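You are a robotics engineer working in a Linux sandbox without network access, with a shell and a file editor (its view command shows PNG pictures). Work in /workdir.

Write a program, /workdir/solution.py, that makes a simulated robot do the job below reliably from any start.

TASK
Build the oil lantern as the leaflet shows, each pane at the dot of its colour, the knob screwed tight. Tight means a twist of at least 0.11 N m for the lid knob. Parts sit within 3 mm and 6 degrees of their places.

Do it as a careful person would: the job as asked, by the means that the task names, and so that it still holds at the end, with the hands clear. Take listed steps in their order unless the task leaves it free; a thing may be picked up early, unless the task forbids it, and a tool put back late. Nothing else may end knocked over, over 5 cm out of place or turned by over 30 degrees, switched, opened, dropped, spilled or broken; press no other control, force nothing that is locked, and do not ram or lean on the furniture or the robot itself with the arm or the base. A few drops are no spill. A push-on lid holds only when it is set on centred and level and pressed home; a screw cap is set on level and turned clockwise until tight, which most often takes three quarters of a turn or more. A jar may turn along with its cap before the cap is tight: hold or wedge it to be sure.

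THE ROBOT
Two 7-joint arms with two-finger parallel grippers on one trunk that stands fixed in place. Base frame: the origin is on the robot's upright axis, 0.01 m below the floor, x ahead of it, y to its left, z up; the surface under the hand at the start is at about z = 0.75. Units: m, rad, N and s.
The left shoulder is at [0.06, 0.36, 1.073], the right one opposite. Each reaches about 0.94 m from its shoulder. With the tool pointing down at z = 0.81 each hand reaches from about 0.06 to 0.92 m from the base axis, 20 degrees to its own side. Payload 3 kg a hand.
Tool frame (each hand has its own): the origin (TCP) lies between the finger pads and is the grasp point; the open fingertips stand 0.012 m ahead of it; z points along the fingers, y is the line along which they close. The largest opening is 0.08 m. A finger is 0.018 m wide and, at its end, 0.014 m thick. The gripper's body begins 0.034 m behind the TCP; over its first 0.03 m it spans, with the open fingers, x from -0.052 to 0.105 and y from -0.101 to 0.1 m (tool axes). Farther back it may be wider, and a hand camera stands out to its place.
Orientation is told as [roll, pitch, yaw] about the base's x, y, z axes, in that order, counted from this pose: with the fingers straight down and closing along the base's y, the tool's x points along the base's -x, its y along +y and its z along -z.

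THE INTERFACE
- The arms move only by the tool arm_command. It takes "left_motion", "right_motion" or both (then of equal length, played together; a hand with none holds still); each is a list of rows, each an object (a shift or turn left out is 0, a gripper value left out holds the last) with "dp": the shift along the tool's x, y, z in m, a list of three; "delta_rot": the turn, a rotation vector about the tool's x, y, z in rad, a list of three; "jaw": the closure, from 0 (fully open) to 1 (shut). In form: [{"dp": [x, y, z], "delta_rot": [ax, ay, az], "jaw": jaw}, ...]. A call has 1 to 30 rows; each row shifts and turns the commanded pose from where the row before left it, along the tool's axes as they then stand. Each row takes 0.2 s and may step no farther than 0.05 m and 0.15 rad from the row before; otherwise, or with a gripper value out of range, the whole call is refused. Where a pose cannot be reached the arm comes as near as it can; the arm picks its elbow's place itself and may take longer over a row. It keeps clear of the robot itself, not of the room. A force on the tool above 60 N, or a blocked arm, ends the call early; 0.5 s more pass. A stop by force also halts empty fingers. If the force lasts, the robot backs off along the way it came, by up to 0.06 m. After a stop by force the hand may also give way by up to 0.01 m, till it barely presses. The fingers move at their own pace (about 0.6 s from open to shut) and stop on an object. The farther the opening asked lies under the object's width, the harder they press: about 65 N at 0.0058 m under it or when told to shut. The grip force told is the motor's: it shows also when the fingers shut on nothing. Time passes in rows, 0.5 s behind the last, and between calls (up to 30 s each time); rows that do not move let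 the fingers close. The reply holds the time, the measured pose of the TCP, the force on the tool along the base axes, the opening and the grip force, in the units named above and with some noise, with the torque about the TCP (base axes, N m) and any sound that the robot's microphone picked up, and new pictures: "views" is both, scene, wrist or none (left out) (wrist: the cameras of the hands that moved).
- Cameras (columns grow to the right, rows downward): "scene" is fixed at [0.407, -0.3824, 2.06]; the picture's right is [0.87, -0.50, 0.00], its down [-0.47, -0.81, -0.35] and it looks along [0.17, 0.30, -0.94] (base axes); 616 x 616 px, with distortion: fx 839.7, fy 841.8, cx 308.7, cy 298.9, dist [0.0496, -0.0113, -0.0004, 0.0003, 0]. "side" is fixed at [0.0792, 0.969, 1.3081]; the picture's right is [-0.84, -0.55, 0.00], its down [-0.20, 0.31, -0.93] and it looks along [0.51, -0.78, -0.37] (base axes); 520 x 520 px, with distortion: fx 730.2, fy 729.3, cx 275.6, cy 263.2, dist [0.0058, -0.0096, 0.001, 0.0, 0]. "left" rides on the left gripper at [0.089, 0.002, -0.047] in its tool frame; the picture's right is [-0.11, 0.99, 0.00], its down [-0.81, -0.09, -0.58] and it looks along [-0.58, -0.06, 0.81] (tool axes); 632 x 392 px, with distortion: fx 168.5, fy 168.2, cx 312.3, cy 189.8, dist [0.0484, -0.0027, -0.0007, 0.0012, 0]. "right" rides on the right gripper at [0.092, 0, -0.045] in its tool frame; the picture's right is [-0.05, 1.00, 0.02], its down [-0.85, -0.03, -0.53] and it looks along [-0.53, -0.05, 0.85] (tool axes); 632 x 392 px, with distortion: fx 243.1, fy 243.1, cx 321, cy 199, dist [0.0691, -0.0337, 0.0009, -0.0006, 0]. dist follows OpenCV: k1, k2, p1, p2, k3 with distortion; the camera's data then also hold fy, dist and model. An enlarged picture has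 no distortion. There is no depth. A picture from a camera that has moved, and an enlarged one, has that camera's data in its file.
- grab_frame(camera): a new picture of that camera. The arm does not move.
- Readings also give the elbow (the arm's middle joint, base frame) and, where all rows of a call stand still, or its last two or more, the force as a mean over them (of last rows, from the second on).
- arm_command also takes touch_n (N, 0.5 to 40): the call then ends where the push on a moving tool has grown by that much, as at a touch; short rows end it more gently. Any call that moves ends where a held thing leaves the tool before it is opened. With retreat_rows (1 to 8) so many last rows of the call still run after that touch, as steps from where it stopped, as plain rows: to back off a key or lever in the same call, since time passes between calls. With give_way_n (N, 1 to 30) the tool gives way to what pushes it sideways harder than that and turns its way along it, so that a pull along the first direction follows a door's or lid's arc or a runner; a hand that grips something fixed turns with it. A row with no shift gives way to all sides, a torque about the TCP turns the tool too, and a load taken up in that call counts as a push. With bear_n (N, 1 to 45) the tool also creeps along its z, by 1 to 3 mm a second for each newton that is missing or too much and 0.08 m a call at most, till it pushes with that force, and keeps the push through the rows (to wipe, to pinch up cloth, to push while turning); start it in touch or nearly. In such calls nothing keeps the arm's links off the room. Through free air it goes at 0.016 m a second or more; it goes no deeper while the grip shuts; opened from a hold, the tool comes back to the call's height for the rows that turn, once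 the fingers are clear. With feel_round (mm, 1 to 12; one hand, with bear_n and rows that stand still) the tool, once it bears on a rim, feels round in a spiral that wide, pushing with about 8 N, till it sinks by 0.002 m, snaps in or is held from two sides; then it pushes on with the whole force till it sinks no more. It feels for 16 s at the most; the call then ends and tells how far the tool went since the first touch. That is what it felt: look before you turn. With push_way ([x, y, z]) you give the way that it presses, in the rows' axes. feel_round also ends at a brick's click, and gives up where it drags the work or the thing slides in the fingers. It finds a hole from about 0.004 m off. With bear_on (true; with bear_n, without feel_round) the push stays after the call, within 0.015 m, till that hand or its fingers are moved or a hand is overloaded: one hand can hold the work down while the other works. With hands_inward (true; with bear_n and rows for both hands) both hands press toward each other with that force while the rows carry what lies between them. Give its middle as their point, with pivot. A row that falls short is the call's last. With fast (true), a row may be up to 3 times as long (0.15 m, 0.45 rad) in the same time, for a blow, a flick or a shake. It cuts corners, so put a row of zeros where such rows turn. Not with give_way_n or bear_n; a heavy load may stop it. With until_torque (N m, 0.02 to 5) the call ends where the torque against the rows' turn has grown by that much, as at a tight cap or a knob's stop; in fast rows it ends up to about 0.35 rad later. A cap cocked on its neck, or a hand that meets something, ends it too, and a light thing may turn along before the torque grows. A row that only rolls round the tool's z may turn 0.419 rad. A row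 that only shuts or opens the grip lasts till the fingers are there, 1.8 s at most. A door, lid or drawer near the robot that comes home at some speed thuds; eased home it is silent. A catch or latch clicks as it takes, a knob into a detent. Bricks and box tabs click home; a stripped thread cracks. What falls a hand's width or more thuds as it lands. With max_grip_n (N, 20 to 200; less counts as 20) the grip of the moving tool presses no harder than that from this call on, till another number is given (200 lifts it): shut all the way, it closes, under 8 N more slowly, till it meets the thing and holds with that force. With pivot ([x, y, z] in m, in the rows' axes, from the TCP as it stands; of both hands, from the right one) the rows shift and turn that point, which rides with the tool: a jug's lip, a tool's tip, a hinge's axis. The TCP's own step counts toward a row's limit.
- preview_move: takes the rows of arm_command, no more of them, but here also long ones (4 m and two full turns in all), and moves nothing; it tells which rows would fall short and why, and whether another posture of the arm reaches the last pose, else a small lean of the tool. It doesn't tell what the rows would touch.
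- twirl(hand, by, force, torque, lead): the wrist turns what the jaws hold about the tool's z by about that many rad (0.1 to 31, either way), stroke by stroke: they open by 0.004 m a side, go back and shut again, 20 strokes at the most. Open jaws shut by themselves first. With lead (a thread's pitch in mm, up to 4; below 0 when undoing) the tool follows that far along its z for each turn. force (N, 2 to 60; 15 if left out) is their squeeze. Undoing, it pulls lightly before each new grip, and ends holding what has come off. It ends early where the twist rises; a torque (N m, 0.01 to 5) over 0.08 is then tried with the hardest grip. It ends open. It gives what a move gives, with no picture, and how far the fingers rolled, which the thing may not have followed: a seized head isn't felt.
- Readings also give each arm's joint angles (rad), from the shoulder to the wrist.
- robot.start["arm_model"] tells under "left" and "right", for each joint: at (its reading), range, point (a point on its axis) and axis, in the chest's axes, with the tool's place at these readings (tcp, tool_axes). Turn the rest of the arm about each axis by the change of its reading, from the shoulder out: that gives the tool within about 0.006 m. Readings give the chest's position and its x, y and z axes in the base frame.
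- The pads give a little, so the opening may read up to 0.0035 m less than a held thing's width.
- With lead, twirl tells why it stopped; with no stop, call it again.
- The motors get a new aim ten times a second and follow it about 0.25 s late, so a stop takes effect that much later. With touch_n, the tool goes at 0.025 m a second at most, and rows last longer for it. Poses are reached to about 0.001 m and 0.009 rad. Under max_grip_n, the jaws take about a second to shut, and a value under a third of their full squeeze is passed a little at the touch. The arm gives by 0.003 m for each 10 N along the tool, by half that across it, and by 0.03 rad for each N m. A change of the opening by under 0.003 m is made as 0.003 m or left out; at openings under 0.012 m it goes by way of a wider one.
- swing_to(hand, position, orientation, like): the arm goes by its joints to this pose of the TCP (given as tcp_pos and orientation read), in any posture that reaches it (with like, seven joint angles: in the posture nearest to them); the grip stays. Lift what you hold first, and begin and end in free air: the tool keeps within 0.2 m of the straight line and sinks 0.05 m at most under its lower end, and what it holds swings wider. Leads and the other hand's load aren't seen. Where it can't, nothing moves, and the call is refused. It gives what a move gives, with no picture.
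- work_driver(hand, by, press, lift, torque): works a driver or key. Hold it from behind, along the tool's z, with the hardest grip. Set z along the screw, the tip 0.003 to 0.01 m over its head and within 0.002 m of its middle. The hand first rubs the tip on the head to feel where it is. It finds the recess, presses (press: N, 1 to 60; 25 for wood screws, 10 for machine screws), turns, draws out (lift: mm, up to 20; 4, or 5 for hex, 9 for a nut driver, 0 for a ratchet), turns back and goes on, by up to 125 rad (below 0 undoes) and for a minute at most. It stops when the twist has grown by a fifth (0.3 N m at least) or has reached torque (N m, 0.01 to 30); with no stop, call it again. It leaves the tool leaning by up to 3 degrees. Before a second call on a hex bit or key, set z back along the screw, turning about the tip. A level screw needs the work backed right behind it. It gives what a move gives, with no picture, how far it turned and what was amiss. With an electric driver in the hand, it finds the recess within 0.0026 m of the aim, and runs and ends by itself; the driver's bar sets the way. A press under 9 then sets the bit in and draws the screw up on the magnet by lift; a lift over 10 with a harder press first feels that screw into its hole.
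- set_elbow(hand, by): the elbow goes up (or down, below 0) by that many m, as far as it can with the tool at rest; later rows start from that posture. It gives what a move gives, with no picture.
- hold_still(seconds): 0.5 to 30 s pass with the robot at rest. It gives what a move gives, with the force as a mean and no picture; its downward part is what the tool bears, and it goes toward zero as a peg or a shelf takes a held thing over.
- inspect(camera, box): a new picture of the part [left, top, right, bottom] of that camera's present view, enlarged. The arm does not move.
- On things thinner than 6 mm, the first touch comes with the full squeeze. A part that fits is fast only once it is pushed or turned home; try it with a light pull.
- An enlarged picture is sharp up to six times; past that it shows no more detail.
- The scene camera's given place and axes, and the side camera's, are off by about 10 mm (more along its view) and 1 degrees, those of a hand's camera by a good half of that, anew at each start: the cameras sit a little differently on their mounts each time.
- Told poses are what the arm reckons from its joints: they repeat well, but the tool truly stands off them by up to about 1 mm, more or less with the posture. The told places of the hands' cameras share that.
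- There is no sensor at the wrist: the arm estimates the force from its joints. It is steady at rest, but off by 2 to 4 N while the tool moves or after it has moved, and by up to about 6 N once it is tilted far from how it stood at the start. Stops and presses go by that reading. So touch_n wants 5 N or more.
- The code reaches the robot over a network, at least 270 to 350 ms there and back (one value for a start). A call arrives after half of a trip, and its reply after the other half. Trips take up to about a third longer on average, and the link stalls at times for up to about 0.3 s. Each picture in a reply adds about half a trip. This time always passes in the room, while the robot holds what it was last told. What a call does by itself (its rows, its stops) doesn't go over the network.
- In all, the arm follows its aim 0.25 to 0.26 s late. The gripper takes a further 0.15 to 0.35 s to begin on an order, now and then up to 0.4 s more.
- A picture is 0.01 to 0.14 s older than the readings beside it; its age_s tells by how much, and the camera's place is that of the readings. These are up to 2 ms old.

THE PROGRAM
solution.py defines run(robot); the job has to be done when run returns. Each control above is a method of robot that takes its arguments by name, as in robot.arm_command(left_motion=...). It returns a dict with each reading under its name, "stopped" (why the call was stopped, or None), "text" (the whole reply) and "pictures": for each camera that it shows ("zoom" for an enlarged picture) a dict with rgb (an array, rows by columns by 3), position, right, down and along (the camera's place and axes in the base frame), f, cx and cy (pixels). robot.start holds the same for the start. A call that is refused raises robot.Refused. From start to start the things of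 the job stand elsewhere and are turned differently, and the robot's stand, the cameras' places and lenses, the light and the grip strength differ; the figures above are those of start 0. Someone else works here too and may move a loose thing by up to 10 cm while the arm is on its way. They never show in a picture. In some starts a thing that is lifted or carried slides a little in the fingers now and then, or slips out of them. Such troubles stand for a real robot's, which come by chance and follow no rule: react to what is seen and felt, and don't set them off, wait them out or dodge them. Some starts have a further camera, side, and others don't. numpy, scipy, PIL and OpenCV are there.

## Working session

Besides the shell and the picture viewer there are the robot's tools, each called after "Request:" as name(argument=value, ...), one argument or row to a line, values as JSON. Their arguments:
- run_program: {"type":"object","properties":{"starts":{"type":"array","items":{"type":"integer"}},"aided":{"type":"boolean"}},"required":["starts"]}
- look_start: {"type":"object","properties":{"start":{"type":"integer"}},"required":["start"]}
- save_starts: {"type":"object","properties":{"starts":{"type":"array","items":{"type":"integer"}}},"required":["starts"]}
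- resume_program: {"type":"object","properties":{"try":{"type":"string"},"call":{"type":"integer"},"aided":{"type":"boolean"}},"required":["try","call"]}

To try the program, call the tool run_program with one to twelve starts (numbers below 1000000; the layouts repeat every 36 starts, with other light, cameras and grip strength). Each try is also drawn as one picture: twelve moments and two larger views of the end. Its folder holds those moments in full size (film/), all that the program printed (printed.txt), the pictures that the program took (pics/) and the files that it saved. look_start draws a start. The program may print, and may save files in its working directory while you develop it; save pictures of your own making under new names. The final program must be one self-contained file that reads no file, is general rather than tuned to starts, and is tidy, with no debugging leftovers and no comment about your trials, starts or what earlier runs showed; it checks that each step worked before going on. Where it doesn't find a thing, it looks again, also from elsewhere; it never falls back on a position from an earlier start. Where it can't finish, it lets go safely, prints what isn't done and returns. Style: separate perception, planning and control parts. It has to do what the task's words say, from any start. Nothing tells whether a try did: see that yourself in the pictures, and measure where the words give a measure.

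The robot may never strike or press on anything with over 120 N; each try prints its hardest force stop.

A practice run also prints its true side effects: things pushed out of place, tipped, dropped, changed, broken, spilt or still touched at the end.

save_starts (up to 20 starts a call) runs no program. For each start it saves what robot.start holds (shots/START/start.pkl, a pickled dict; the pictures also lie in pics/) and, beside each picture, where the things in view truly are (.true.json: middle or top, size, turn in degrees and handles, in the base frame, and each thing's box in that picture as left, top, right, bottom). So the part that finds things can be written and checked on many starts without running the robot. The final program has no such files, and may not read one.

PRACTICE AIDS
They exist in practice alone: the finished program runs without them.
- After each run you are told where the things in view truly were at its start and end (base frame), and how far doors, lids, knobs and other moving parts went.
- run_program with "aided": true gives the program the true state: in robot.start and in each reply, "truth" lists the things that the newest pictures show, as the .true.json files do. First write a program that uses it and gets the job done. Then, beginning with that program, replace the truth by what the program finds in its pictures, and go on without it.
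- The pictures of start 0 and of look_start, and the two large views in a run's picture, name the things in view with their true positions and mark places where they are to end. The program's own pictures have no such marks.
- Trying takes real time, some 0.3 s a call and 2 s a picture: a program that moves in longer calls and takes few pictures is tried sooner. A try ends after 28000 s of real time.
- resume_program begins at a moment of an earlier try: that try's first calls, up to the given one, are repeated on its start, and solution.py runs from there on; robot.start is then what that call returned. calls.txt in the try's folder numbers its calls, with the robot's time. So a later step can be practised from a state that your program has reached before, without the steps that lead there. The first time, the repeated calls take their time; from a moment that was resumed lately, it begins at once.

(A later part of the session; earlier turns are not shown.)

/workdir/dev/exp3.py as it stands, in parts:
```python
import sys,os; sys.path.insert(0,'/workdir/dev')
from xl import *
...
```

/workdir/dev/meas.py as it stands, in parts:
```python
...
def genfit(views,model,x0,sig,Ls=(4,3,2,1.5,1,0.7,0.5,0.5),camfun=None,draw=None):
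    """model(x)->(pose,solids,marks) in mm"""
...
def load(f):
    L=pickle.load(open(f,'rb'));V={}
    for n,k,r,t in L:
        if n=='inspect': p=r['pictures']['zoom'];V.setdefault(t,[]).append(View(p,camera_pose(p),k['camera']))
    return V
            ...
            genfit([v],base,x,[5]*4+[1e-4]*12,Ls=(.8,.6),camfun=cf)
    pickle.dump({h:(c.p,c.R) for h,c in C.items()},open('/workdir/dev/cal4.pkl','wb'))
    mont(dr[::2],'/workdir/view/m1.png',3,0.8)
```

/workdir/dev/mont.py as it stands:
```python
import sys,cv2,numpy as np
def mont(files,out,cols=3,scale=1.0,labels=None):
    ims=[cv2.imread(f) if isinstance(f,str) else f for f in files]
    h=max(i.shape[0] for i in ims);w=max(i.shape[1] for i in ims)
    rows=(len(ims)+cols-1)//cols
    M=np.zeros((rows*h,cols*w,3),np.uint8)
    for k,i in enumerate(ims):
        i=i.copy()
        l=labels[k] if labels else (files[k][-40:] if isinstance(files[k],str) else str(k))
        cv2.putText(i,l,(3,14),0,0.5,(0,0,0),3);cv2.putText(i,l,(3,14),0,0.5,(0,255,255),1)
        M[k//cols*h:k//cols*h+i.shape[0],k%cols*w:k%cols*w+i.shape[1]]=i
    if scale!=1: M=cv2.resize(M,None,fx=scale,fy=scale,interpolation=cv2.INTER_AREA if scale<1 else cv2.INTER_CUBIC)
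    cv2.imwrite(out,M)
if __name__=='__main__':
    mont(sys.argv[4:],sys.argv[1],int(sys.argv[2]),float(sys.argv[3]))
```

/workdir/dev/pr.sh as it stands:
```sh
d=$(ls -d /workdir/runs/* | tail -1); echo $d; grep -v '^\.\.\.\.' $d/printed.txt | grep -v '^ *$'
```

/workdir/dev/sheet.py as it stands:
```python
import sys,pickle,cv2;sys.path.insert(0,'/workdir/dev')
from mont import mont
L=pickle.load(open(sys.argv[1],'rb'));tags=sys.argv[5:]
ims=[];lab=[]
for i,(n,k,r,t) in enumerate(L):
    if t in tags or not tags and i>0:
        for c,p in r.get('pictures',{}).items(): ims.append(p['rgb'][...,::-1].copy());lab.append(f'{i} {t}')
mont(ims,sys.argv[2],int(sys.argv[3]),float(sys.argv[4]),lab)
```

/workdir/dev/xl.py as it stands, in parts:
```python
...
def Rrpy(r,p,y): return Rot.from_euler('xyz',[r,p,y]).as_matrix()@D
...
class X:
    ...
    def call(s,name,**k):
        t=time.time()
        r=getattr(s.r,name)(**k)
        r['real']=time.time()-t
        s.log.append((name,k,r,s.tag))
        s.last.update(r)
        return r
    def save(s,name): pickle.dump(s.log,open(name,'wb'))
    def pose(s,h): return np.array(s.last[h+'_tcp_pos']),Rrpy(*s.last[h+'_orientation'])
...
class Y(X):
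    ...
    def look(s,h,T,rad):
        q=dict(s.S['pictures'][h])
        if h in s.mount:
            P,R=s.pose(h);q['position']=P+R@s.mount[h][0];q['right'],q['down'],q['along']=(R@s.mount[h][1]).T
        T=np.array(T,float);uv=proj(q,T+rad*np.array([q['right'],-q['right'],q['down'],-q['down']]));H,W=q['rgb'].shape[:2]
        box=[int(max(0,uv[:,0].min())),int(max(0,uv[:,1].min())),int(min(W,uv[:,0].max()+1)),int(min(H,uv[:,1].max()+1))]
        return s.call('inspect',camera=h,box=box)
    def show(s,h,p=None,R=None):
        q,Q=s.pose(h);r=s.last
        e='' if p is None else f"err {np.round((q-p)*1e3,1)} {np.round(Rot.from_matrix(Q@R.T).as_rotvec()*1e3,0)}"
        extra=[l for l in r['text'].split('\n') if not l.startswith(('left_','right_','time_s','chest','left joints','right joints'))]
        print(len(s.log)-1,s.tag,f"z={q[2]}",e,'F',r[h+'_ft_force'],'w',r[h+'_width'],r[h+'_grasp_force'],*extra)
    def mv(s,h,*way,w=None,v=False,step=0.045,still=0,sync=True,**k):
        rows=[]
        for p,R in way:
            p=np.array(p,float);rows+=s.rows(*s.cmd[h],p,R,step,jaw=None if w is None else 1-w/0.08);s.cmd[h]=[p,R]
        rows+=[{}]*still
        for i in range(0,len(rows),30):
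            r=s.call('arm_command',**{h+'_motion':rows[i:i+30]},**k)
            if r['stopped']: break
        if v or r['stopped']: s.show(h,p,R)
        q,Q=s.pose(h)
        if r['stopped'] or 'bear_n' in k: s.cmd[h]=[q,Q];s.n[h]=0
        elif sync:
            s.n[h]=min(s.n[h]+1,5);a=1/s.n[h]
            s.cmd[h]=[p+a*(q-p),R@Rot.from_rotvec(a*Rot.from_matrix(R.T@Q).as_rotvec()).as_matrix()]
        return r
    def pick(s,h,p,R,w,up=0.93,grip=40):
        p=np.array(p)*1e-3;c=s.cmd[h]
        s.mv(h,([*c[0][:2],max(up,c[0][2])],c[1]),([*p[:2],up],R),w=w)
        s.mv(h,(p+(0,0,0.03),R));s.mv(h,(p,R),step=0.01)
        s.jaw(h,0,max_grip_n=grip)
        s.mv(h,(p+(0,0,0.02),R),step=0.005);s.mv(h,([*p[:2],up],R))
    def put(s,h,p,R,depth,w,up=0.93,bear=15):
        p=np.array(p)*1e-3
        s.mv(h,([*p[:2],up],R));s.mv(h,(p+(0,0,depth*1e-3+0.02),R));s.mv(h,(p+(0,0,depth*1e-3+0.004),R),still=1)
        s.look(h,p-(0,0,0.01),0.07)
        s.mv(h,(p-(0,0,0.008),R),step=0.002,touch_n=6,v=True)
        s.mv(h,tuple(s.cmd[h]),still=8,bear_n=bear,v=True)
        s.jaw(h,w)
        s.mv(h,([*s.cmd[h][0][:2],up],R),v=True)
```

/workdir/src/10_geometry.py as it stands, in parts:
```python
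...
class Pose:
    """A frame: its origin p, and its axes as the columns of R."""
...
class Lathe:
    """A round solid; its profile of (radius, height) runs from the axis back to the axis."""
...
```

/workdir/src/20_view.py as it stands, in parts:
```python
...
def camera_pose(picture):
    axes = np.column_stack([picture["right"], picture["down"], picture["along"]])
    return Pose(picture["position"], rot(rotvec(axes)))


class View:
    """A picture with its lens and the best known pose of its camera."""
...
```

View /workdir/view/m1.png

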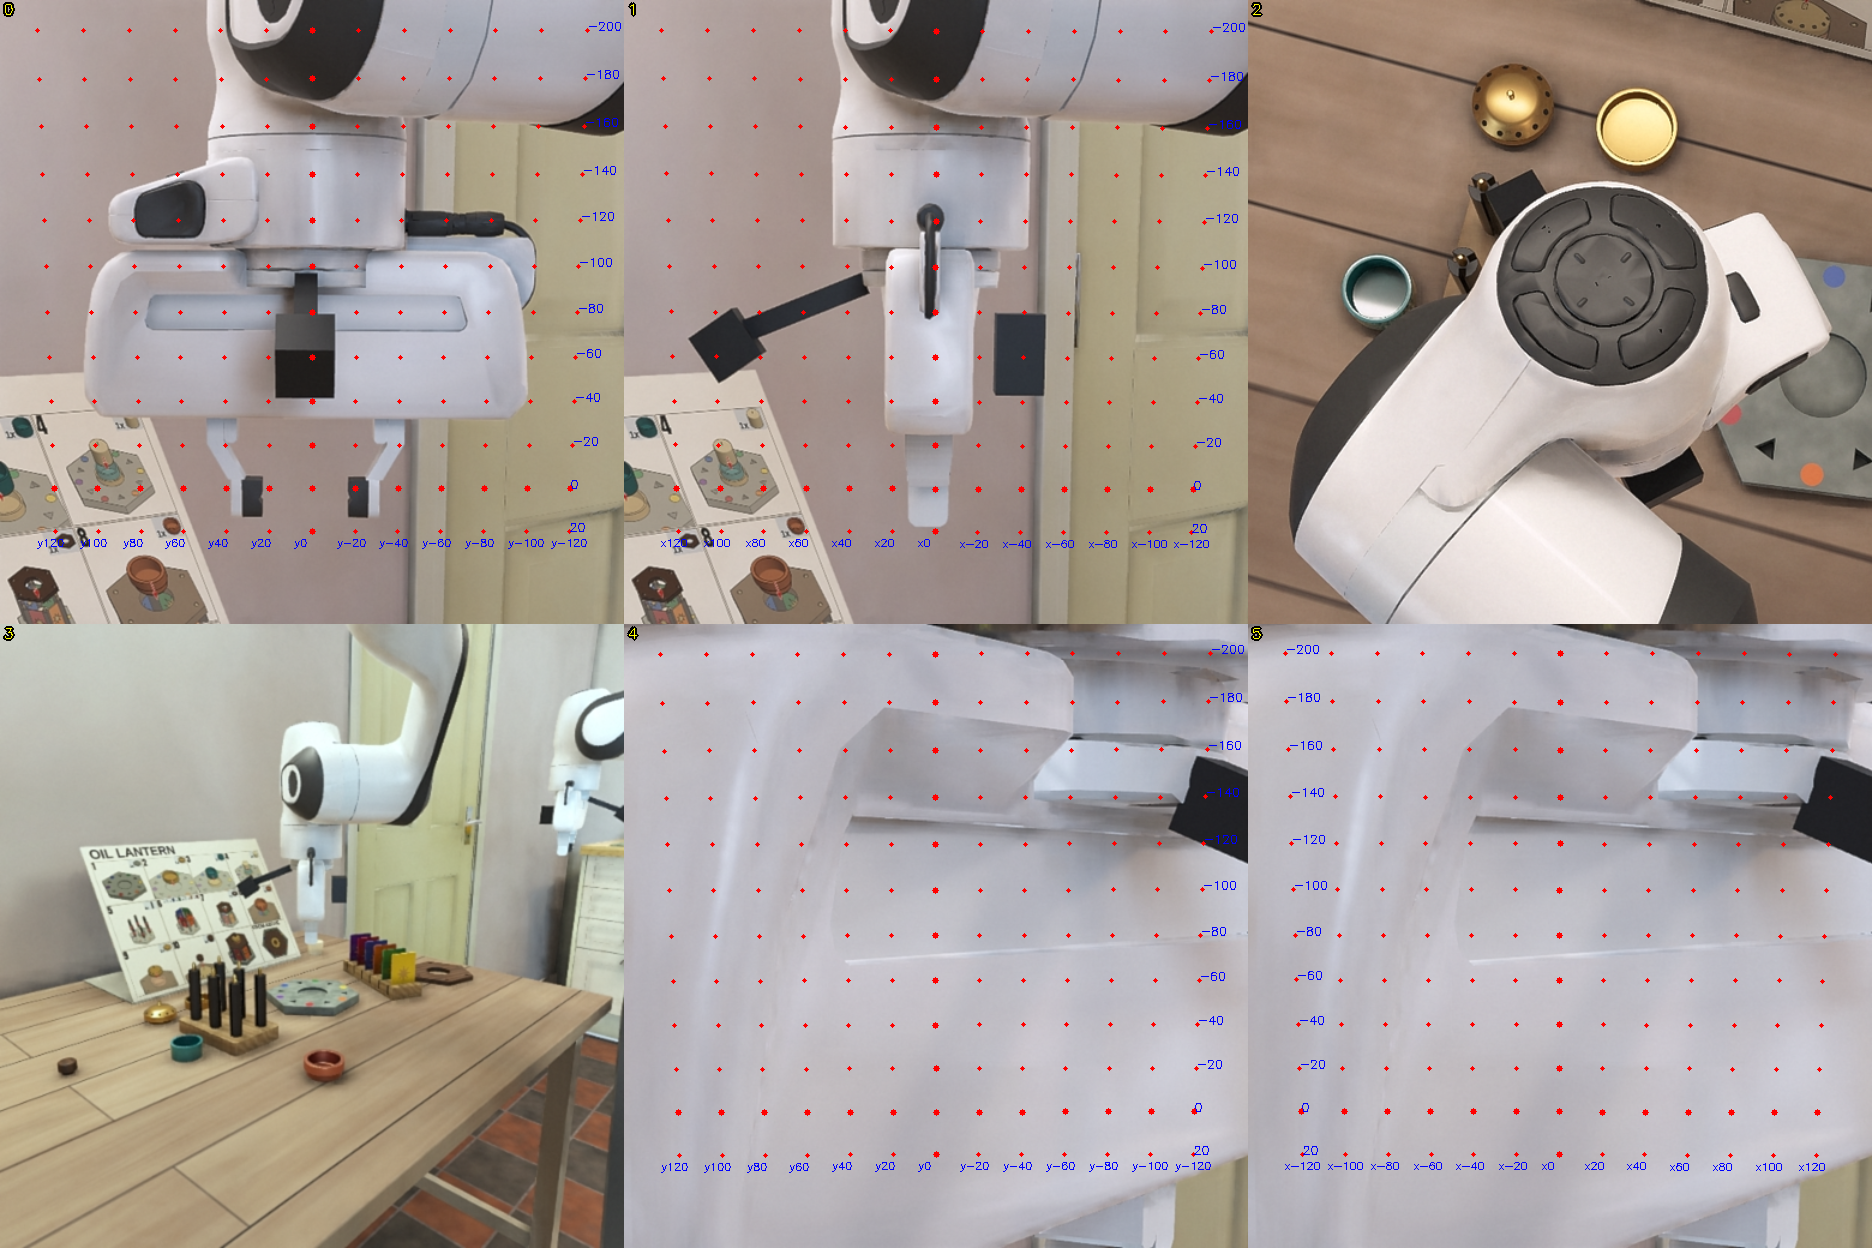

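```bash
cd /workdir; python3 - <<'E'
s=open('dev/xl.py').read()
s=s.replace("""        if r['stopped'] or 'bear_n' in k: s.cmd[h]=[q,Q];s.n[h]=0
        elif sync:
            s.n[h]=min(s.n[h]+1,5);a=1/s.n[h]
            s.cmd[h]=[p+a*(q-p),R@Rot.from_rotvec(a*Rot.from_matrix(R.T@Q).as_rotvec()).as_matrix()]
""","""        if r['stopped'] or 'bear_n' in k: s.cmd[h]=[np.r_[p[:2],q[2]],R]
        elif sync:
            a=np.where(abs(q-p)>0.0015,1,0.2)
            s.cmd[h]=[p+a*(q-p),R@Rot.from_rotvec(0.2*Rot.from_matrix(R.T@Q).as_rotvec()).as_matrix()]
""")
s=s[:s.index("    def put(s")]+'''    def put(s,h,p,R,depth,w,up=0.93,bear=None,keep=False):
        p=np.array(p)*1e-3
        s.mv(h,([*p[:2],up],R));s.mv(h,(p+(0,0,depth*1e-3+0.02),R));s.mv(h,(p+(0,0,depth*1e-3+0.004),R),still=1)
        s.look(h,p-(0,0,0.01),0.07)
        s.mv(h,(p-(0,0,0.008),R),step=0.003,touch_n=6,v=True)
        if s.pose(h)[0][2]>p[2]+0.003 and not keep:
            s.mv(h,tuple(s.cmd[h]),still=2,bear_n=10,feel_round=3,v=True)
        if bear: s.mv(h,tuple(s.cmd[h]),still=6,bear_n=bear,v=True)
        if keep: return
        s.call('arm_command',**{h+'_motion':[{'jaw':1-w/0.08}]})
        s.mv(h,([*s.cmd[h][0][:2],up],R))
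'''
s=s.replace("r[h+'_grasp_force'],*extra)","r[h+'_grasp_force'],*[l.replace(\"the force on the tool changed by as much as was asked; the commanded pose now lies on the row's line, as far along as the tool got\",'touch') for l in extra])")
open('dev/xl.py','w').write(s)
E
cat > solution.py <<'E'
import sys,os; sys.path.insert(0,'/workdir/dev')
from xl import *
def run(robot):
    x=Y(robot)
    try: job(x)
    finally: x.save('x1.pkl');print(' '*3000)
def job(x):
    d=np.pi/180
    def showside(dz,rad):
        x.mv('left',([0.36,0.43,1.06+dz],Rrpy(0,0,-1.0)),still=2);x.look('side',[0.36,0.43,1.05],rad)
    park=lambda h:x.mv(h,([0.4,0.3 if h=='left' else -0.4,1.0],Rrpy(0,0,0)))
    BL=np.array([645.2,-78.0,755.8]);BR=np.array([645.15,-77.7,755.1])
    park('right')
    x.tag='dish';R=Rrpy(0,-0.15,-0.4)
    x.pick('left',[799.9,46.8,740.2+7+12],R,0.066)
    x.put('left',BL+(-1.4,.6,-4+7+12),R,4,0.066)
    x.tag='cup';R=Rrpy(0,-0.3,-1.77);o=-R[:,2]*8*(1,1,0)
    x.pick('left',o+[685.1,203.3,761.7-8+12],R,0.06)
    x.put('left',BL+o+(0,0,-4+3+22.4-8+12),R,12,0.06)
    park('left')
    x.tag='candle';R=Rrpy(0,0,0)
    x.pick('right',[800,-356.4,769.5-8+12],R,0.05)
    x.put('right',BR+(0,0,-4+6+30.5-8+12),R,20,0.05)
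    park('right')
    posts=[(722.5,83.7,84),(630.6,101.9,-31.5),(676.5,92.7,169),(732.5,131.7,-171),(686.5,140.7,62),(640.5,149.7,-158)]
    for k,(px,py,yaw) in enumerate(posts):
        x.tag=f'post{k}'
        y=(yaw+60)%60-60
        x.pick('left',[px,py,839-11],Rrpy(0,0,y*d),0.034,up=0.96)
        if k==0: showside(0.07,0.02);x.look('side',[0.36,0.43,1.11],0.07)
        a=-34.0+60*k
        turn=(a-yaw+60)%120-60
        x.put('left',BL+(57.85*np.cos(a*d),57.85*np.sin(a*d),80-11),Rrpy(0,0,(y+turn)*d),13,0.034,up=0.96)
    park('left')
    # dots: green -4, blue 56?, read off the scene picture
    panes=[('yellow',515.7,-187.3,-124.3),('green',542.2,-207.2,-64.3),('orange',569,-227.2,175.7),('blue',595.8,-247.2,-4.3),('red',622.7,-267.3,115.7),('purple',649.7,-287.4,55.7)]
    for n,px,py,a in panes:
        x.tag=n
        x.pick('right',[px,py,820.3-6],Rrpy(0,0,53*d),0.016,up=0.95)
        y=(a+90+45)%180-45
        x.put('right',BR+(50.1*np.cos(a*d),50.1*np.sin(a*d),77-6),Rrpy(0,0,y*d),80,0.016,up=0.95)
    x.tag='crown';x.look('side',BL*1e-3+(0,0,.05),0.1)
    a=-115.4+30+180;r=43
    x.pick('right',[497+r*np.cos(a*d),-344.15+r*np.sin(a*d),739+1.5+12],Rrpy(0,0,(a-90)*d),0.05,grip=200)
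    a=-34.3+30+120
    x.put('right',BR+(r*np.cos(a*d),r*np.sin(a*d),80+1.5+12),Rrpy(0,0,(a-90)*d),13,0.05)
    park('right')
    x.tag='chim';R=Rrpy(0,0,0)
    x.pick('left',[493,153.1,761.6-9+12],R,0.068);showside(0,0.04)
    x.put('left',BL+(0,0,80+10+11.3-9+12),R,10,0.068,bear=40)
    x.tag='lid';R=Rrpy(0,0,-0.3)
    x.pick('left',[813.6,126.9,754.2-6+12],R,0.068);showside(0,0.04)
    x.put('left',BL+(0,0,80+10+11.3+8.4-6+12),R,8,0.068,bear=40)
    x.tag='knob';R=Rrpy(0,0,0)
    x.pick('left',[784.2,318.2,755.3-10+12],R,0.04);showside(0,0.025)
    x.mv('left',([0.36,0.43,1.1],Rrpy(0,0.9,-1.0)),still=2);x.look('side',[0.36,0.43,1.1],0.03)
    x.put('left',BL+(0,0,80+10+11.3+8.4+10+15-10+12),R,9,0.04,keep=True,up=0.95)
    x.look('side',BL*1e-3+(0,0,.11),0.05)
E
```

```text
(no output)
```

Request:
run_program(
  starts=[4],
  aided=true,
)

```text
start 4: the program ran to its end; ended at 537 s after 269 calls; force stops 1, the hardest at 60 N; side effects: none; picture: runs/009_start4/film.png
truly, at the start (base frame, m): grooved post middle [0.64, 0.15, 0.798], turned -158.0 degrees; grooved post middle [0.63, 0.102, 0.798], turned -31.0 degrees; grooved post middle [0.686, 0.141, 0.798], turned 62.0 degrees; grooved post middle [0.676, 0.093, 0.798], turned 169.0 degrees; grooved post middle [0.732, 0.132, 0.798], turned -171.0 degrees; grooved post middle [0.722, 0.084, 0.798], turned 84.0 degrees; red pane middle [0.623, -0.267, 0.783], turned -127.0 degrees; orange pane middle [0.569, -0.227, 0.783], turned -127.0 degrees; yellow pane middle [0.516, -0.187, 0.783], turned 53.0 degrees; green pane middle [0.542, -0.207, 0.783], turned -127.0 degrees; blue pane middle [0.596, -0.247, 0.783], turned -127.0 degrees; purple pane middle [0.65, -0.287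, 0.783], turned 53.0 degrees; drip dish middle [0.801, 0.047, 0.746], turned -101.0 degrees; candle cup middle [0.685, 0.204, 0.75], turned 24.0 degrees; votive candle middle [0.8, -0.356, 0.755], turned 47.0 degrees; lantern crown middle [0.497, -0.344, 0.744], turned -115.0 degrees
truly, at the end (base frame, m): grooved post middle [0.642, -0.137, 0.795], turned 146.0 degrees; grooved post middle [0.698, -0.053, 0.795], turned 26.0 degrees; grooved post middle [0.593, -0.103, 0.795], turned 85.0 degrees; grooved post middle [0.65, -0.02, 0.795], turned -154.0 degrees; grooved post middle [0.598, -0.045, 0.795], turned 146.0 degrees; grooved post middle [0.694, -0.112, 0.795], turned 86.0 degrees; red pane middle [0.624, -0.032, 0.794], turned -153.0 degrees; orange pane middle [0.595, -0.074, 0.794], turned -95.0 degrees; yellow pane middle [0.618, -0.12, 0.794], turned -35.0 degrees; green pane middle [0.668, -0.125, 0.794], turned -154.0 degrees; blue pane middle [0.696, -0.082, 0.794], turned -95.0 degrees; purple pane middle [0.675, -0.036, 0.794], turned -35.0 degrees; drip dish middle [0.646, -0.078, 0.757], turned -101.0 degrees; candle cup middle [0.645, -0.077, 0.765], turned 23.0 degrees; votive candle middle [0.645, -0.076, 0.774], turned 46.0 degrees; lantern crown middle [0.79, 0.318, 0.744], turned -106.0 degrees
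```

```bash
cd /workdir; dev/pr.sh | cut -c1-330
```

```text
/workdir/runs/009_start4
5 dish z=0.7592  F [-0.5, 1.4, -1.8] w 0.0506 35.7
12 dish z=0.7704 err [ 0.3 -0.1  7.6] [ 0. -4. -3.] F [-0.9, 0.2, -0.3] w 0.0506 36.0 stopped in row 5 (left hand): touch
18 cup z=0.7658  F [0.8, -1.6, -2.0] w 0.0427 35.9
25 cup z=0.7809 err [ 0.5 -0.   7.7] [ 0.  2. -4.] F [-1.2, -1.0, -0.3] w 0.0427 36.0 stopped in row 9 (left hand): touch
32 candle z=0.7734  F [1.3, -0.4, 1.0] w 0.0341 35.8
39 candle z=0.7922 err [0.7 0.  8.6] [0. 0. 0.] F [1.9, -0.7, -0.4] w 0.0341 35.5 stopped in row 11 (right hand): touch
46 post0 z=0.8286  F [0.5, 1.7, -1.2] w 0.0182 35.8
56 post0 z=0.8367 err [-0.6 -0.1 19.9] [-4.  3.  3.] F [-0.6, 0.1, -0.6] w 0.0182 35.9 stopped in row 4 (left hand): touch
57 post0 z=0.8363 err [ 0.3 -1.7 -0.4] [  7. -11.  19.] F [2.6, 3.4, 4.6] w 0.0182 36.3 the left tool went since the first touch: [0.0007, -0.0016, -0.0009]
63 post1 z=0.828  F [-0.5, 1.2, -0.7] w 0.018 36.4
70 post1 z=0.8357 err [-0.3  0.1 18.9] [-2.  4.  0.] F [-1.2, -0.7, -0.4] w 0.018 36.4 stopped in row 4 (left hand): touch
71 post1 z=0.824 err [ -1.    0.3 -11.7] [ -8. -15. -12.] F [-1.4, -1.2, 8.3] w 0.018 36.2 the left tool went since the first touch: [-0.0011, 0.0004, -0.0005]
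77 post2 z=0.8275  F [0.1, 1.1, 0.1] w 0.018 36.5
84 post2 z=0.835 err [ 0.6 -0.  18.2] [-4. -2.  0.] F [-0.4, 0.0, 0.4] w 0.018 35.7 stopped in row 4 (left hand): touch
85 post2 z=0.8236 err [  0.1   0.4 -11.4] [-4.  4. -2.] F [-1.2, 0.3, -0.3] w 0.018 35.8 the left tool went since the first touch: [-0.0008, 0.0007, -0.0115] stopped in row 3 (left hand): it sank and bears again, or is held from two sides; the commanded pose is now the measured one
91 post3 z=0.8274  F [-1.5, 0.1, -1.3] w 0.0182 35.5
98 post3 z=0.8231 err [-0.   0.1  6.3] [-0. -2. -5.] F [-0.4, 1.2, 0.3] w 0.0182 35.7 stopped in row 9 (left hand): touch
104 post4 z=0.8277  F [-1.5, 0.6, -0.6] w 0.0182 36.2
111 post4 z=0.8239 err [0.5 0.1 7.1] [1. 2. 1.] F [-1.0, 0.4, -0.3] w 0.0182 35.9 stopped in row 9 (left hand): touch
117 post5 z=0.8283  F [-1.2, 0.3, 0.2] w 0.0182 35.8
124 post5 z=0.8368 err [ 0.6  0.4 20. ] [ 2. -0. -5.] F [-1.0, 0.8, 1.3] w 0.0182 35.7 stopped in row 5 (left hand): touch
125 post5 z=0.8247 err [ -2.   -1.6 -12.1] [  4. -14.  -3.] F [0.8, -0.3, 0.5] w 0.0182 36.0 the left tool went since the first touch: [-0.0027, -0.0017, -0.0117] stopped in row 3 (left hand): it sank and bears again, or is held from two sides; the commanded pose is now the measured one
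132 yellow z=0.8142  F [2.1, 0.4, 1.0] w 0.0029 35.9
139 yellow z=0.8253 err [ 0.8 -0.2  7.2] [-1. -2. -5.] F [1.6, 1.2, 0.3] w 0.0029 36.1 stopped in row 30 (right hand): touch
145 green z=0.8142  F [1.0, 1.2, 2.1] w 0.0029 35.9
152 green z=0.8254 err [0.4 1.  7.3] [-3. -1.  1.] F [1.0, 2.1, 2.3] w 0.0029 36.3 stopped in row 30 (right hand): touch
158 orange z=0.8143  F [1.0, 0.4, 0.1] w 0.0029 35.4
165 orange z=0.8255 err [0.4 0.6 7.4] [-4.  0.  3.] F [-0.5, -0.8, 1.4] w 0.0029 35.6 stopped in row 30 (right hand): touch
171 blue z=0.8141  F [0.7, 1.1, 1.5] w 0.0029 36.1
178 blue z=0.8254 err [1.  0.7 7.3] [ 1. -0.  1.] F [-0.7, 0.6, 0.2] w 0.0029 36.0 stopped in row 30 (right hand): touch
184 red z=0.8144  F [2.5, 1.1, -0.2] w 0.0029 36.7
191 red z=0.8254 err [0.5 0.2 7.3] [-3.  1. -4.] F [0.8, 1.4, 2.1] w 0.0029 35.8 stopped in row 30 (right hand): touch
197 purple z=0.8142  F [1.2, 1.6, -0.8] w 0.0029 36.4
204 purple z=0.8253 err [0.1 0.7 7.2] [ 3.  1. -2.] F [1.8, 0.4, 0.2] w 0.0029 35.9 stopped in row 30 (right hand): touch
211 crown z=0.7522  F [2.9, -0.2, -0.2] w 0.0382 36.1
218 crown z=0.8481 err [0.7 0.5 7.5] [-3.  1. -2.] F [1.2, -0.1, 0.9] w 0.0382 36.0 stopped in row 8 (right hand): touch
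225 chim z=0.7654  F [-0.5, 0.1, 0.7] w 0.0 26.9
234 chim z=0.8516 err [ 1.   0.4 -0.5] [-1. -4. -0.] F [-1.7, -1.3, -1.0] w 0.0 27.6
235 chim z=0.8278 err [  3.7  -2.9 -24.2] [-30. -25.  -1.] F [-5.8, 2.7, 26.9] w 0.0 27.0
241 lid z=0.7768  F [-6.9, 0.6, 23.4] w 0.0031 35.8
250 lid z=0.864 err [-0.5  0.   0.5] [ 1.  3. -0.] F [0.2, -1.0, -0.5] w 0.0029 36.2
251 lid z=0.844 err [  3.   -3.9 -19.6] [-17. -25.   1.] F [-1.9, 3.2, 32.9] w 0.0029 34.8
257 knob z=0.7693  F [-0.3, -0.2, 20.0] w 0.013 36.0
258 knob z=0.7723 err [ 2.5  2.2 -5. ] [ 2. -7. -2.] F [-0.4, 0.5, -1.2] w 0.0 28.0 stops so far: 1, the hardest at 60 N stopped in row 2 (left hand): the force on the tool passed its limit at 60 N (the readings are from after the stop); the commanded pose is now the measured one
268 knob z=0.8852 err [ 1.2 -0.2  0.7] [ 2. -5.  2.] F [0.9, -0.5, -0.8] w 0.0 27.6 stops so far: 1, the hardest at 60 N
```

```bash
cd /workdir; d=$(ls -d runs/* | tail -1); python3 - <<E
import sys,pickle,glob,cv2;sys.path.insert(0,'dev')
from mont import mont
L=pickle.load(open('$d/x1.pkl','rb'))
I=[i for i,l in enumerate(L) if l[0]=='inspect'];print(I)
I=[50,51,55,203,207,217]
F=sorted(glob.glob('$d/film/*'));F=[F[i] for i in (0,8,9)]
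mont([L[i][2]['pictures']['zoom']['rgb'][...,::-1].copy() for i in I]+[cv2.resize(cv2.imread(f),(520,520)) for f in F],'view/m1.png',3,1,[str(i) for i in I]+F)
E
```

```text
[11, 24, 38, 50, 51, 55, 69, 83, 97, 110, 123, 138, 151, 164, 177, 190, 203, 207, 217, 229, 233, 245, 249, 261, 263, 267, 269]
```

View /workdir/view/m1.png

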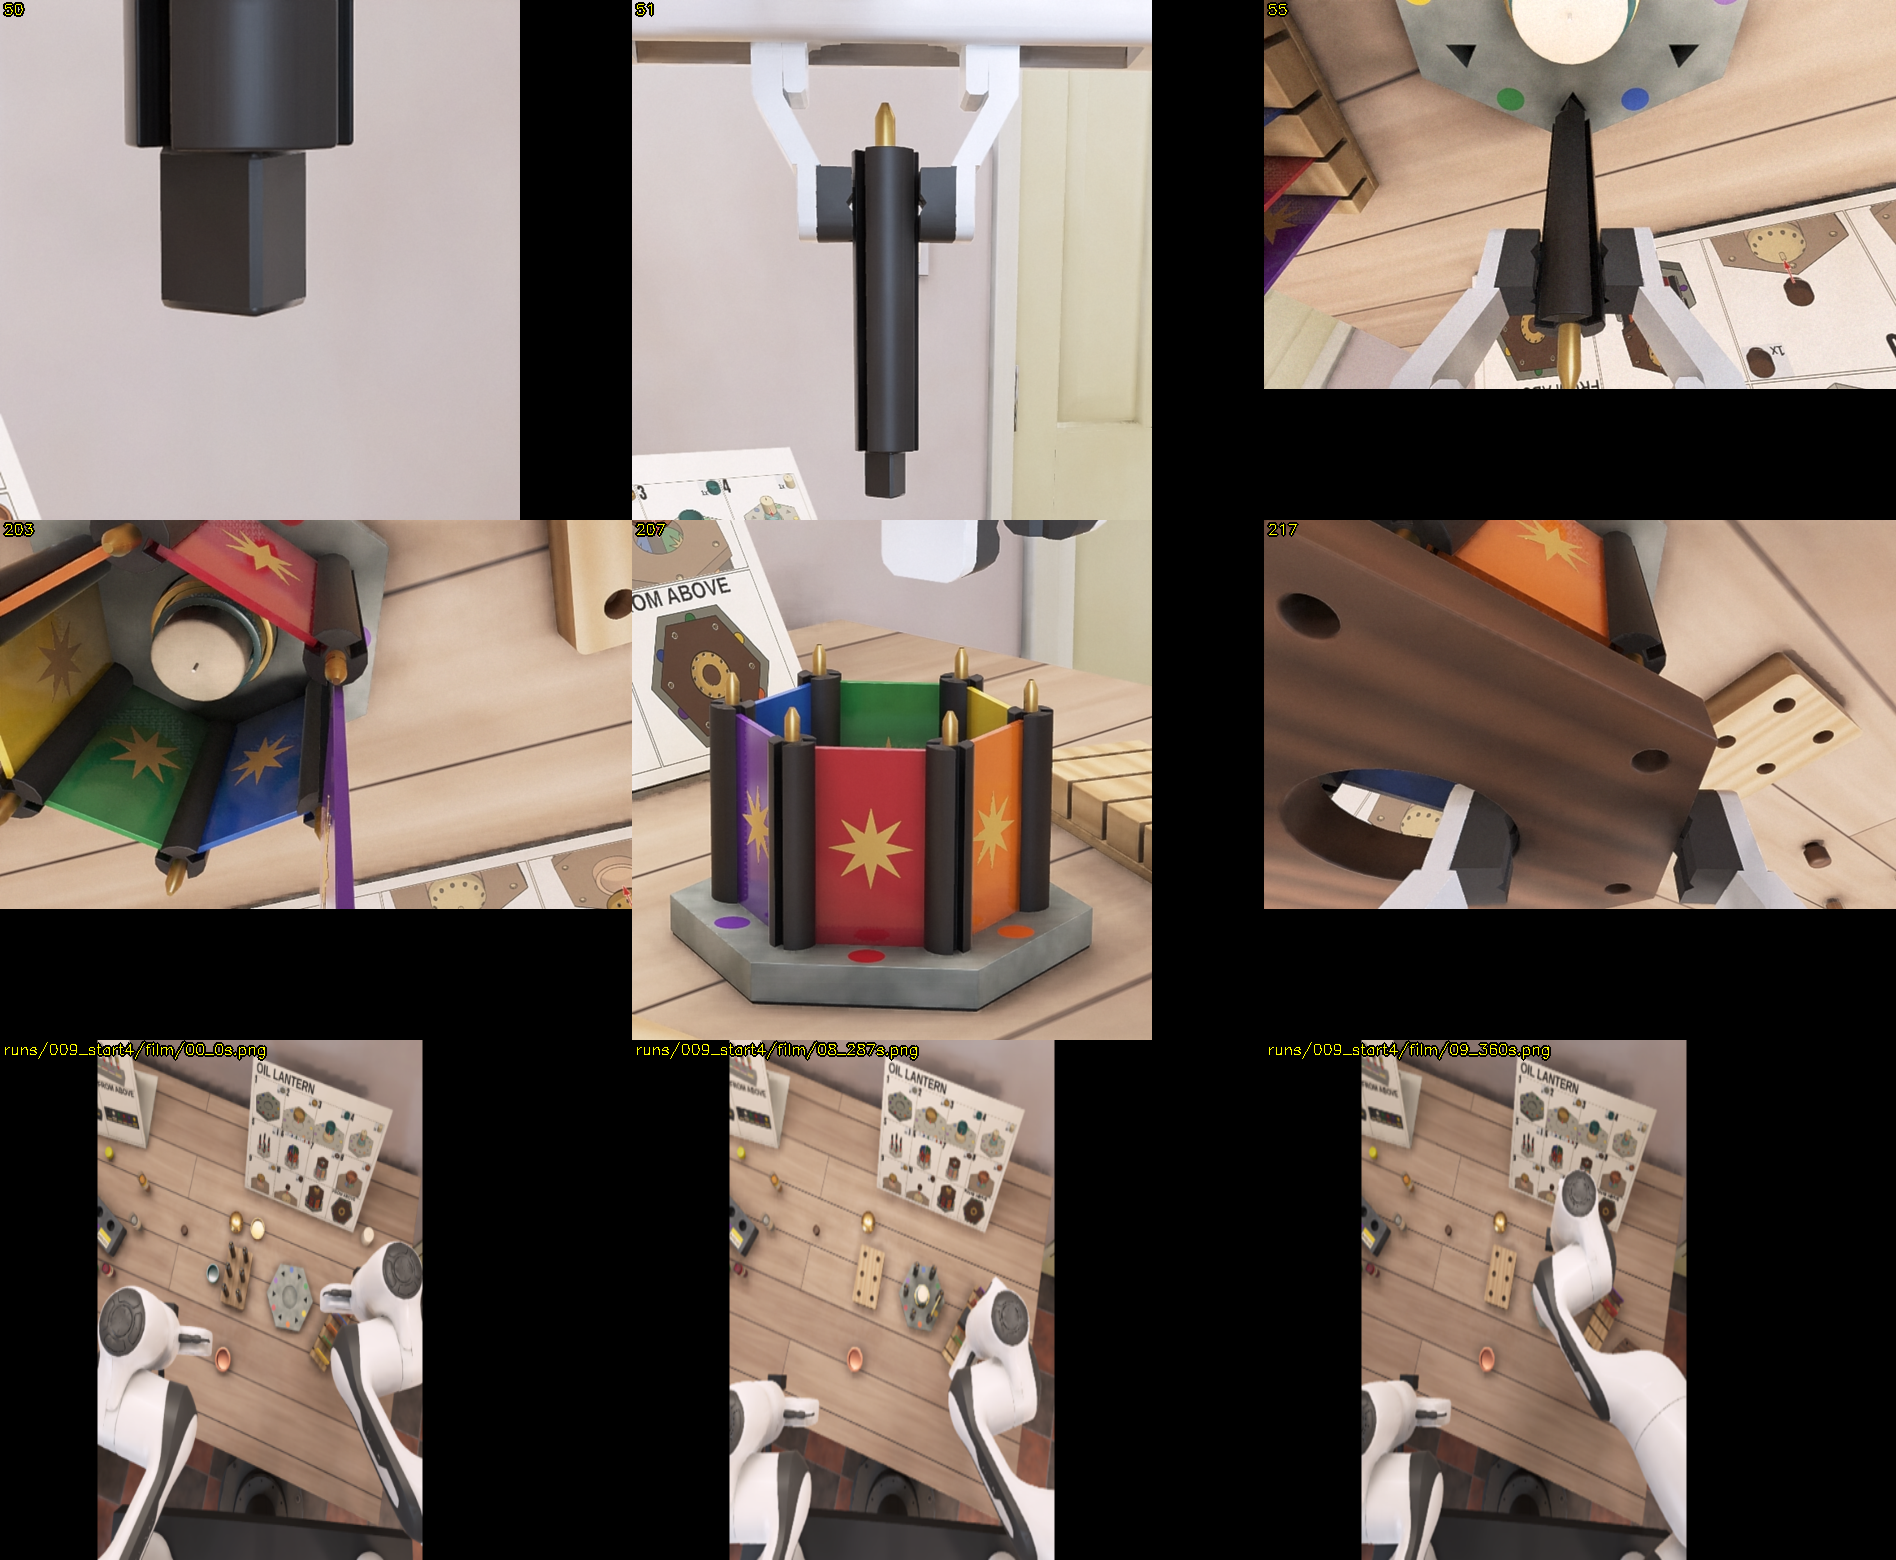

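```bash
cd /workdir; d=$(ls -d runs/* | tail -1); python3 dev/mont.py view/m1.png 3 1 $d/film/{09,10,11}*; python3 - <<E
import pickle
L=pickle.load(open('$d/x1.pkl','rb'))
for i in range(219,227): r=L[i][2];print(i,r['time_s'],r['left_tcp_pos'],r['left_width'],r['right_tcp_pos'])
E
```

```text
219 432.1 [0.3992, 0.2995, 0.9982] 0.0343 [0.6272, -0.0385, 0.8481]
220 433.3 [0.3994, 0.2994, 0.9981] 0.0343 [0.6275, -0.0382, 0.9305]
221 436.4 [0.3992, 0.2992, 0.9981] 0.0343 [0.4, -0.3997, 1.0009]
222 438.8 [0.4923, 0.1522, 0.9312] 0.0682 [0.4003, -0.3994, 1.0009]
223 440.3 [0.4936, 0.152, 0.7953] 0.0682 [0.4005, -0.3995, 1.0008]
224 441.9 [0.4936, 0.153, 0.7656] 0.0682 [0.4005, -0.3997, 1.0011]
225 443.5 [0.4937, 0.1532, 0.7654] 0.0 [0.4005, -0.3996, 1.001]
226 445.1 [0.4935, 0.153, 0.7849] 0.0 [0.4005, -0.3996, 1.001]
```

View /workdir/view/m1.png

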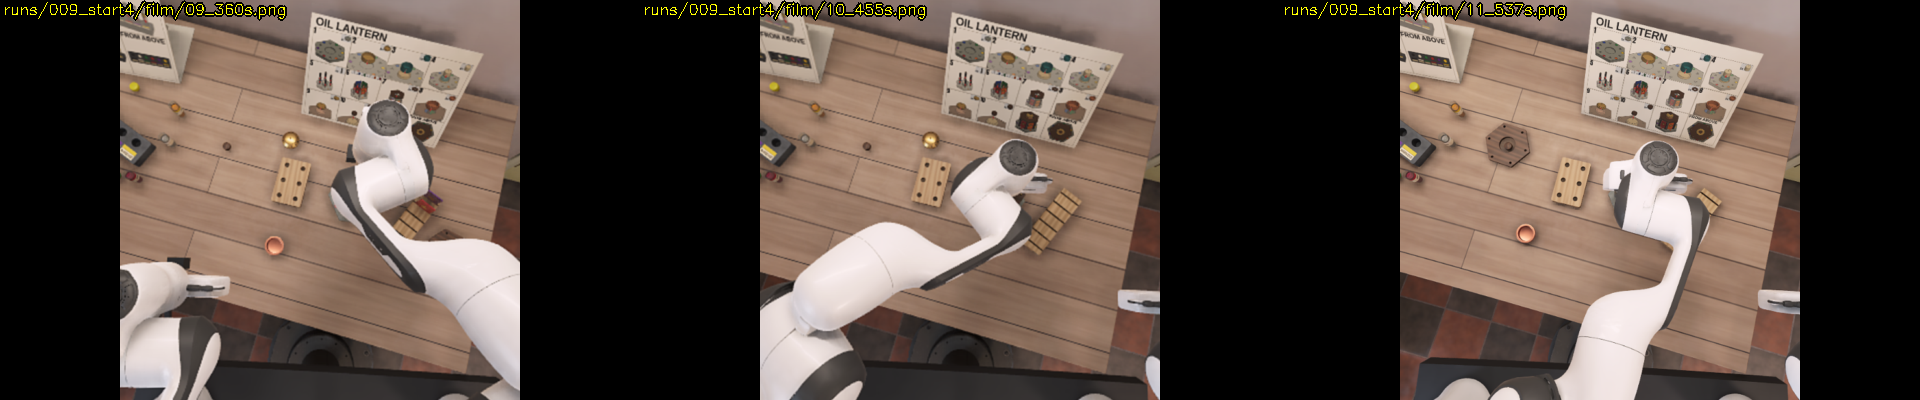

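```bash
cd /workdir; cp solution.py dev/exp4.py; cat > solution.py <<'E'
import sys,os; sys.path.insert(0,'/workdir/dev')
from xl import *
import meas as M
def run(robot):
    x=Y(robot)
    try: job(x)
    finally: x.save('x1.pkl');print(' '*3000)
def job(x):
    d=np.pi/180
    def showside(dz,rad):
        x.mv('left',([0.36,0.43,1.06+dz],Rrpy(0,0,-1.0)),still=2);x.look('side',[0.36,0.43,1.05],rad)
    BL=np.array([645.2,-78.0,755.8]);BR=np.array([645.15,-77.7,755.1])
    C=M.Pose(*pickle.load(open('/workdir/dev/cal4.pkl','rb'))['left'])
    def views(T,rad,dz):
        V=[]
        for y in (-1.5,0):
            x.mv('left',(T+(0,0,dz),Rrpy(0,0,y)),still=2,w=0.07);p=x.look('left',T,rad)['pictures']['zoom'];V.append(M.View(p,M.camera_pose(p)@C))
        return V
    x.tag='chim';R=Rrpy(0,0,0)
    x.mv('left',([0.493,0.153,0.85],R))
    V=views(np.array([0.524,0.244,0.76]),0.045,0.06)
    def chim(x): R,r,H,f,r2,h2=27.06,21.73,21.2,18.2,22.87,11.14;return M.Pose(x[:3]*1e-3),[M.Lathe([(0,-H),(r2,-H),(r2,-h2),(R,-h2),(R,0),(r,0),(r,-f),(0,-f)],2.5)],[]
    c=M.genfit(V,chim,np.array([524,244,761.6]),[10,10,0.3],Ls=(12,12,10,10,8,8,6,4,3,2,1,1,.5))
    x.pick('left',[c[0],c[1],761.6-9+12],R,0.068);showside(0,0.04)
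    x.put('left',BL+(0,0,80+10+11.3-9+12),R,10,0.068,bear=40)
    c=M.genfit(views(BL*1e-3+(0,0,.1),0.045,0.06),chim,BL+(0,0,101.3),[2,2,2])
    x.tag='lid';R=Rrpy(0,0,-0.3)
    x.pick('left',[813.6,126.9,754.2-6+12],R,0.068);showside(0,0.04)
    x.put('left',c+(0,0,8.4-6+12),R,8,0.068,bear=40)
    views(BL*1e-3+(0,0,.11),0.045,0.06);x.mv('left',(BL*1e-3+(0,0,.2),R))
    x.tag='knob';R=Rrpy(0,0,0)
    x.pick('left',[784.2,318.2,755.3-10+12],R,0.04);showside(0,0.025)
    x.mv('left',([0.36,0.43,1.1],Rrpy(0,0.9,-1.0)),still=2);x.look('side',[0.36,0.43,1.1],0.03)
    x.put('left',c+(0,0,8.4+10+15-10+12),R,9,0.04,keep=True,up=0.95)
    x.look('side',BL*1e-3+(0,0,.11),0.05)
E
```

```text
(no output)
```

Request:
resume_program(
  try="009_start4",
  call=225,
  aided=true,
)

```text
start 4: the program ran to its end; ended at 558 s after 62 calls; force stops 0; side effects: ol knob is still touched; picture: runs/010_start4/film.png
truly, at the start (base frame, m): grooved post middle [0.64, 0.15, 0.798], turned -158.0 degrees; grooved post middle [0.63, 0.102, 0.798], turned -31.0 degrees; grooved post middle [0.686, 0.141, 0.798], turned 62.0 degrees; grooved post middle [0.676, 0.093, 0.798], turned 169.0 degrees; grooved post middle [0.732, 0.132, 0.798], turned -171.0 degrees; grooved post middle [0.722, 0.084, 0.798], turned 84.0 degrees; red pane middle [0.623, -0.267, 0.783], turned -127.0 degrees; orange pane middle [0.569, -0.227, 0.783], turned -127.0 degrees; yellow pane middle [0.516, -0.187, 0.783], turned 53.0 degrees; green pane middle [0.542, -0.207, 0.783], turned -127.0 degrees; blue pane middle [0.596, -0.247, 0.783], turned -127.0 degrees; purple pane middle [0.65, -0.287, 0.783], turned 53.0 degrees; drip dish middle [0.801, 0.047, 0.746], turned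 -101.0 degrees; candle cup middle [0.685, 0.204, 0.75], turned 24.0 degrees; votive candle middle [0.8, -0.356, 0.755], turned 47.0 degrees; lantern crown middle [0.497, -0.344, 0.744], turned -115.0 degrees
truly, at the end (base frame, m): grooved post middle [0.641, -0.135, 0.795], turned 146.0 degrees; grooved post middle [0.698, -0.053, 0.795], turned 26.0 degrees; grooved post middle [0.593, -0.103, 0.795], turned 86.0 degrees; grooved post middle [0.65, -0.02, 0.795], turned -154.0 degrees; grooved post middle [0.598, -0.045, 0.795], turned 146.0 degrees; grooved post middle [0.693, -0.11, 0.795], turned 86.0 degrees; red pane middle [0.624, -0.033, 0.794], turned -154.0 degrees; orange pane middle [0.596, -0.074, 0.794], turned -94.0 degrees; yellow pane middle [0.617, -0.119, 0.794], turned -34.0 degrees; green pane middle [0.668, -0.122, 0.794], turned -154.0 degrees; blue pane middle [0.695, -0.081, 0.794], turned -94.0 degrees; purple pane middle [0.674, -0.036, 0.794], turned -34.0 degrees; drip dish middle [0.646, -0.078, 0.757], turned -101.0 degrees; candle cup middle [0.645, -0.077, 0.765], turned 23.0 degrees; votive candle middle [0.645, -0.078, 0.774], turned 47.0 degrees; lantern crown middle [0.646, -0.078, 0.84], turned -95.0 degrees
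```

```bash
cd /workdir; dev/pr.sh | cut -c1-330; d=$(ls -d runs/* | tail -1); python3 dev/sheet.py $d/x1.pkl view/m1.png 5 0.62
```

```text
/workdir/runs/010_start4
[524.059 237.964 761.392] n 374 med 0.088
9 chim z=0.7647  F [-0.7, 0.3, -2.1] w 0.0533 35.8
18 chim z=0.8603 err [ 1.  -0.5  8.2] [2. 0. 2.] F [-0.8, -0.1, -0.8] w 0.0533 36.5 stopped in row 8 (left hand): touch
19 chim z=0.8603 err [ 2.9 -2.   0. ] [ -3. -16.   2.] F [-7.1, 4.5, 39.4] w 0.0533 36.2
[645.646 -77.656 856.74 ] n 360 med 0.12
29 lid z=0.7594  F [-0.9, 0.1, -2.4] w 0.0506 35.8
38 lid z=0.8704 err [0.5 0.1 7.3] [-1. -2. -2.] F [-0.1, -0.6, -0.5] w 0.0506 35.7 stopped in row 7 (left hand): touch
39 lid z=0.8706 err [ 2.9 -2.3  0.2] [ -7. -16.  -1.] F [-4.5, 4.8, 39.5] w 0.0506 35.7
50 knob z=0.7574  F [-0.5, -1.2, -0.3] w 0.0221 35.5
61 knob z=0.895 err [-0.  -0.3 10.9] [ 0. -2.  2.] F [-0.4, -0.1, 1.0] w 0.0221 36.0 stopped in row 5 (left hand): touch
```

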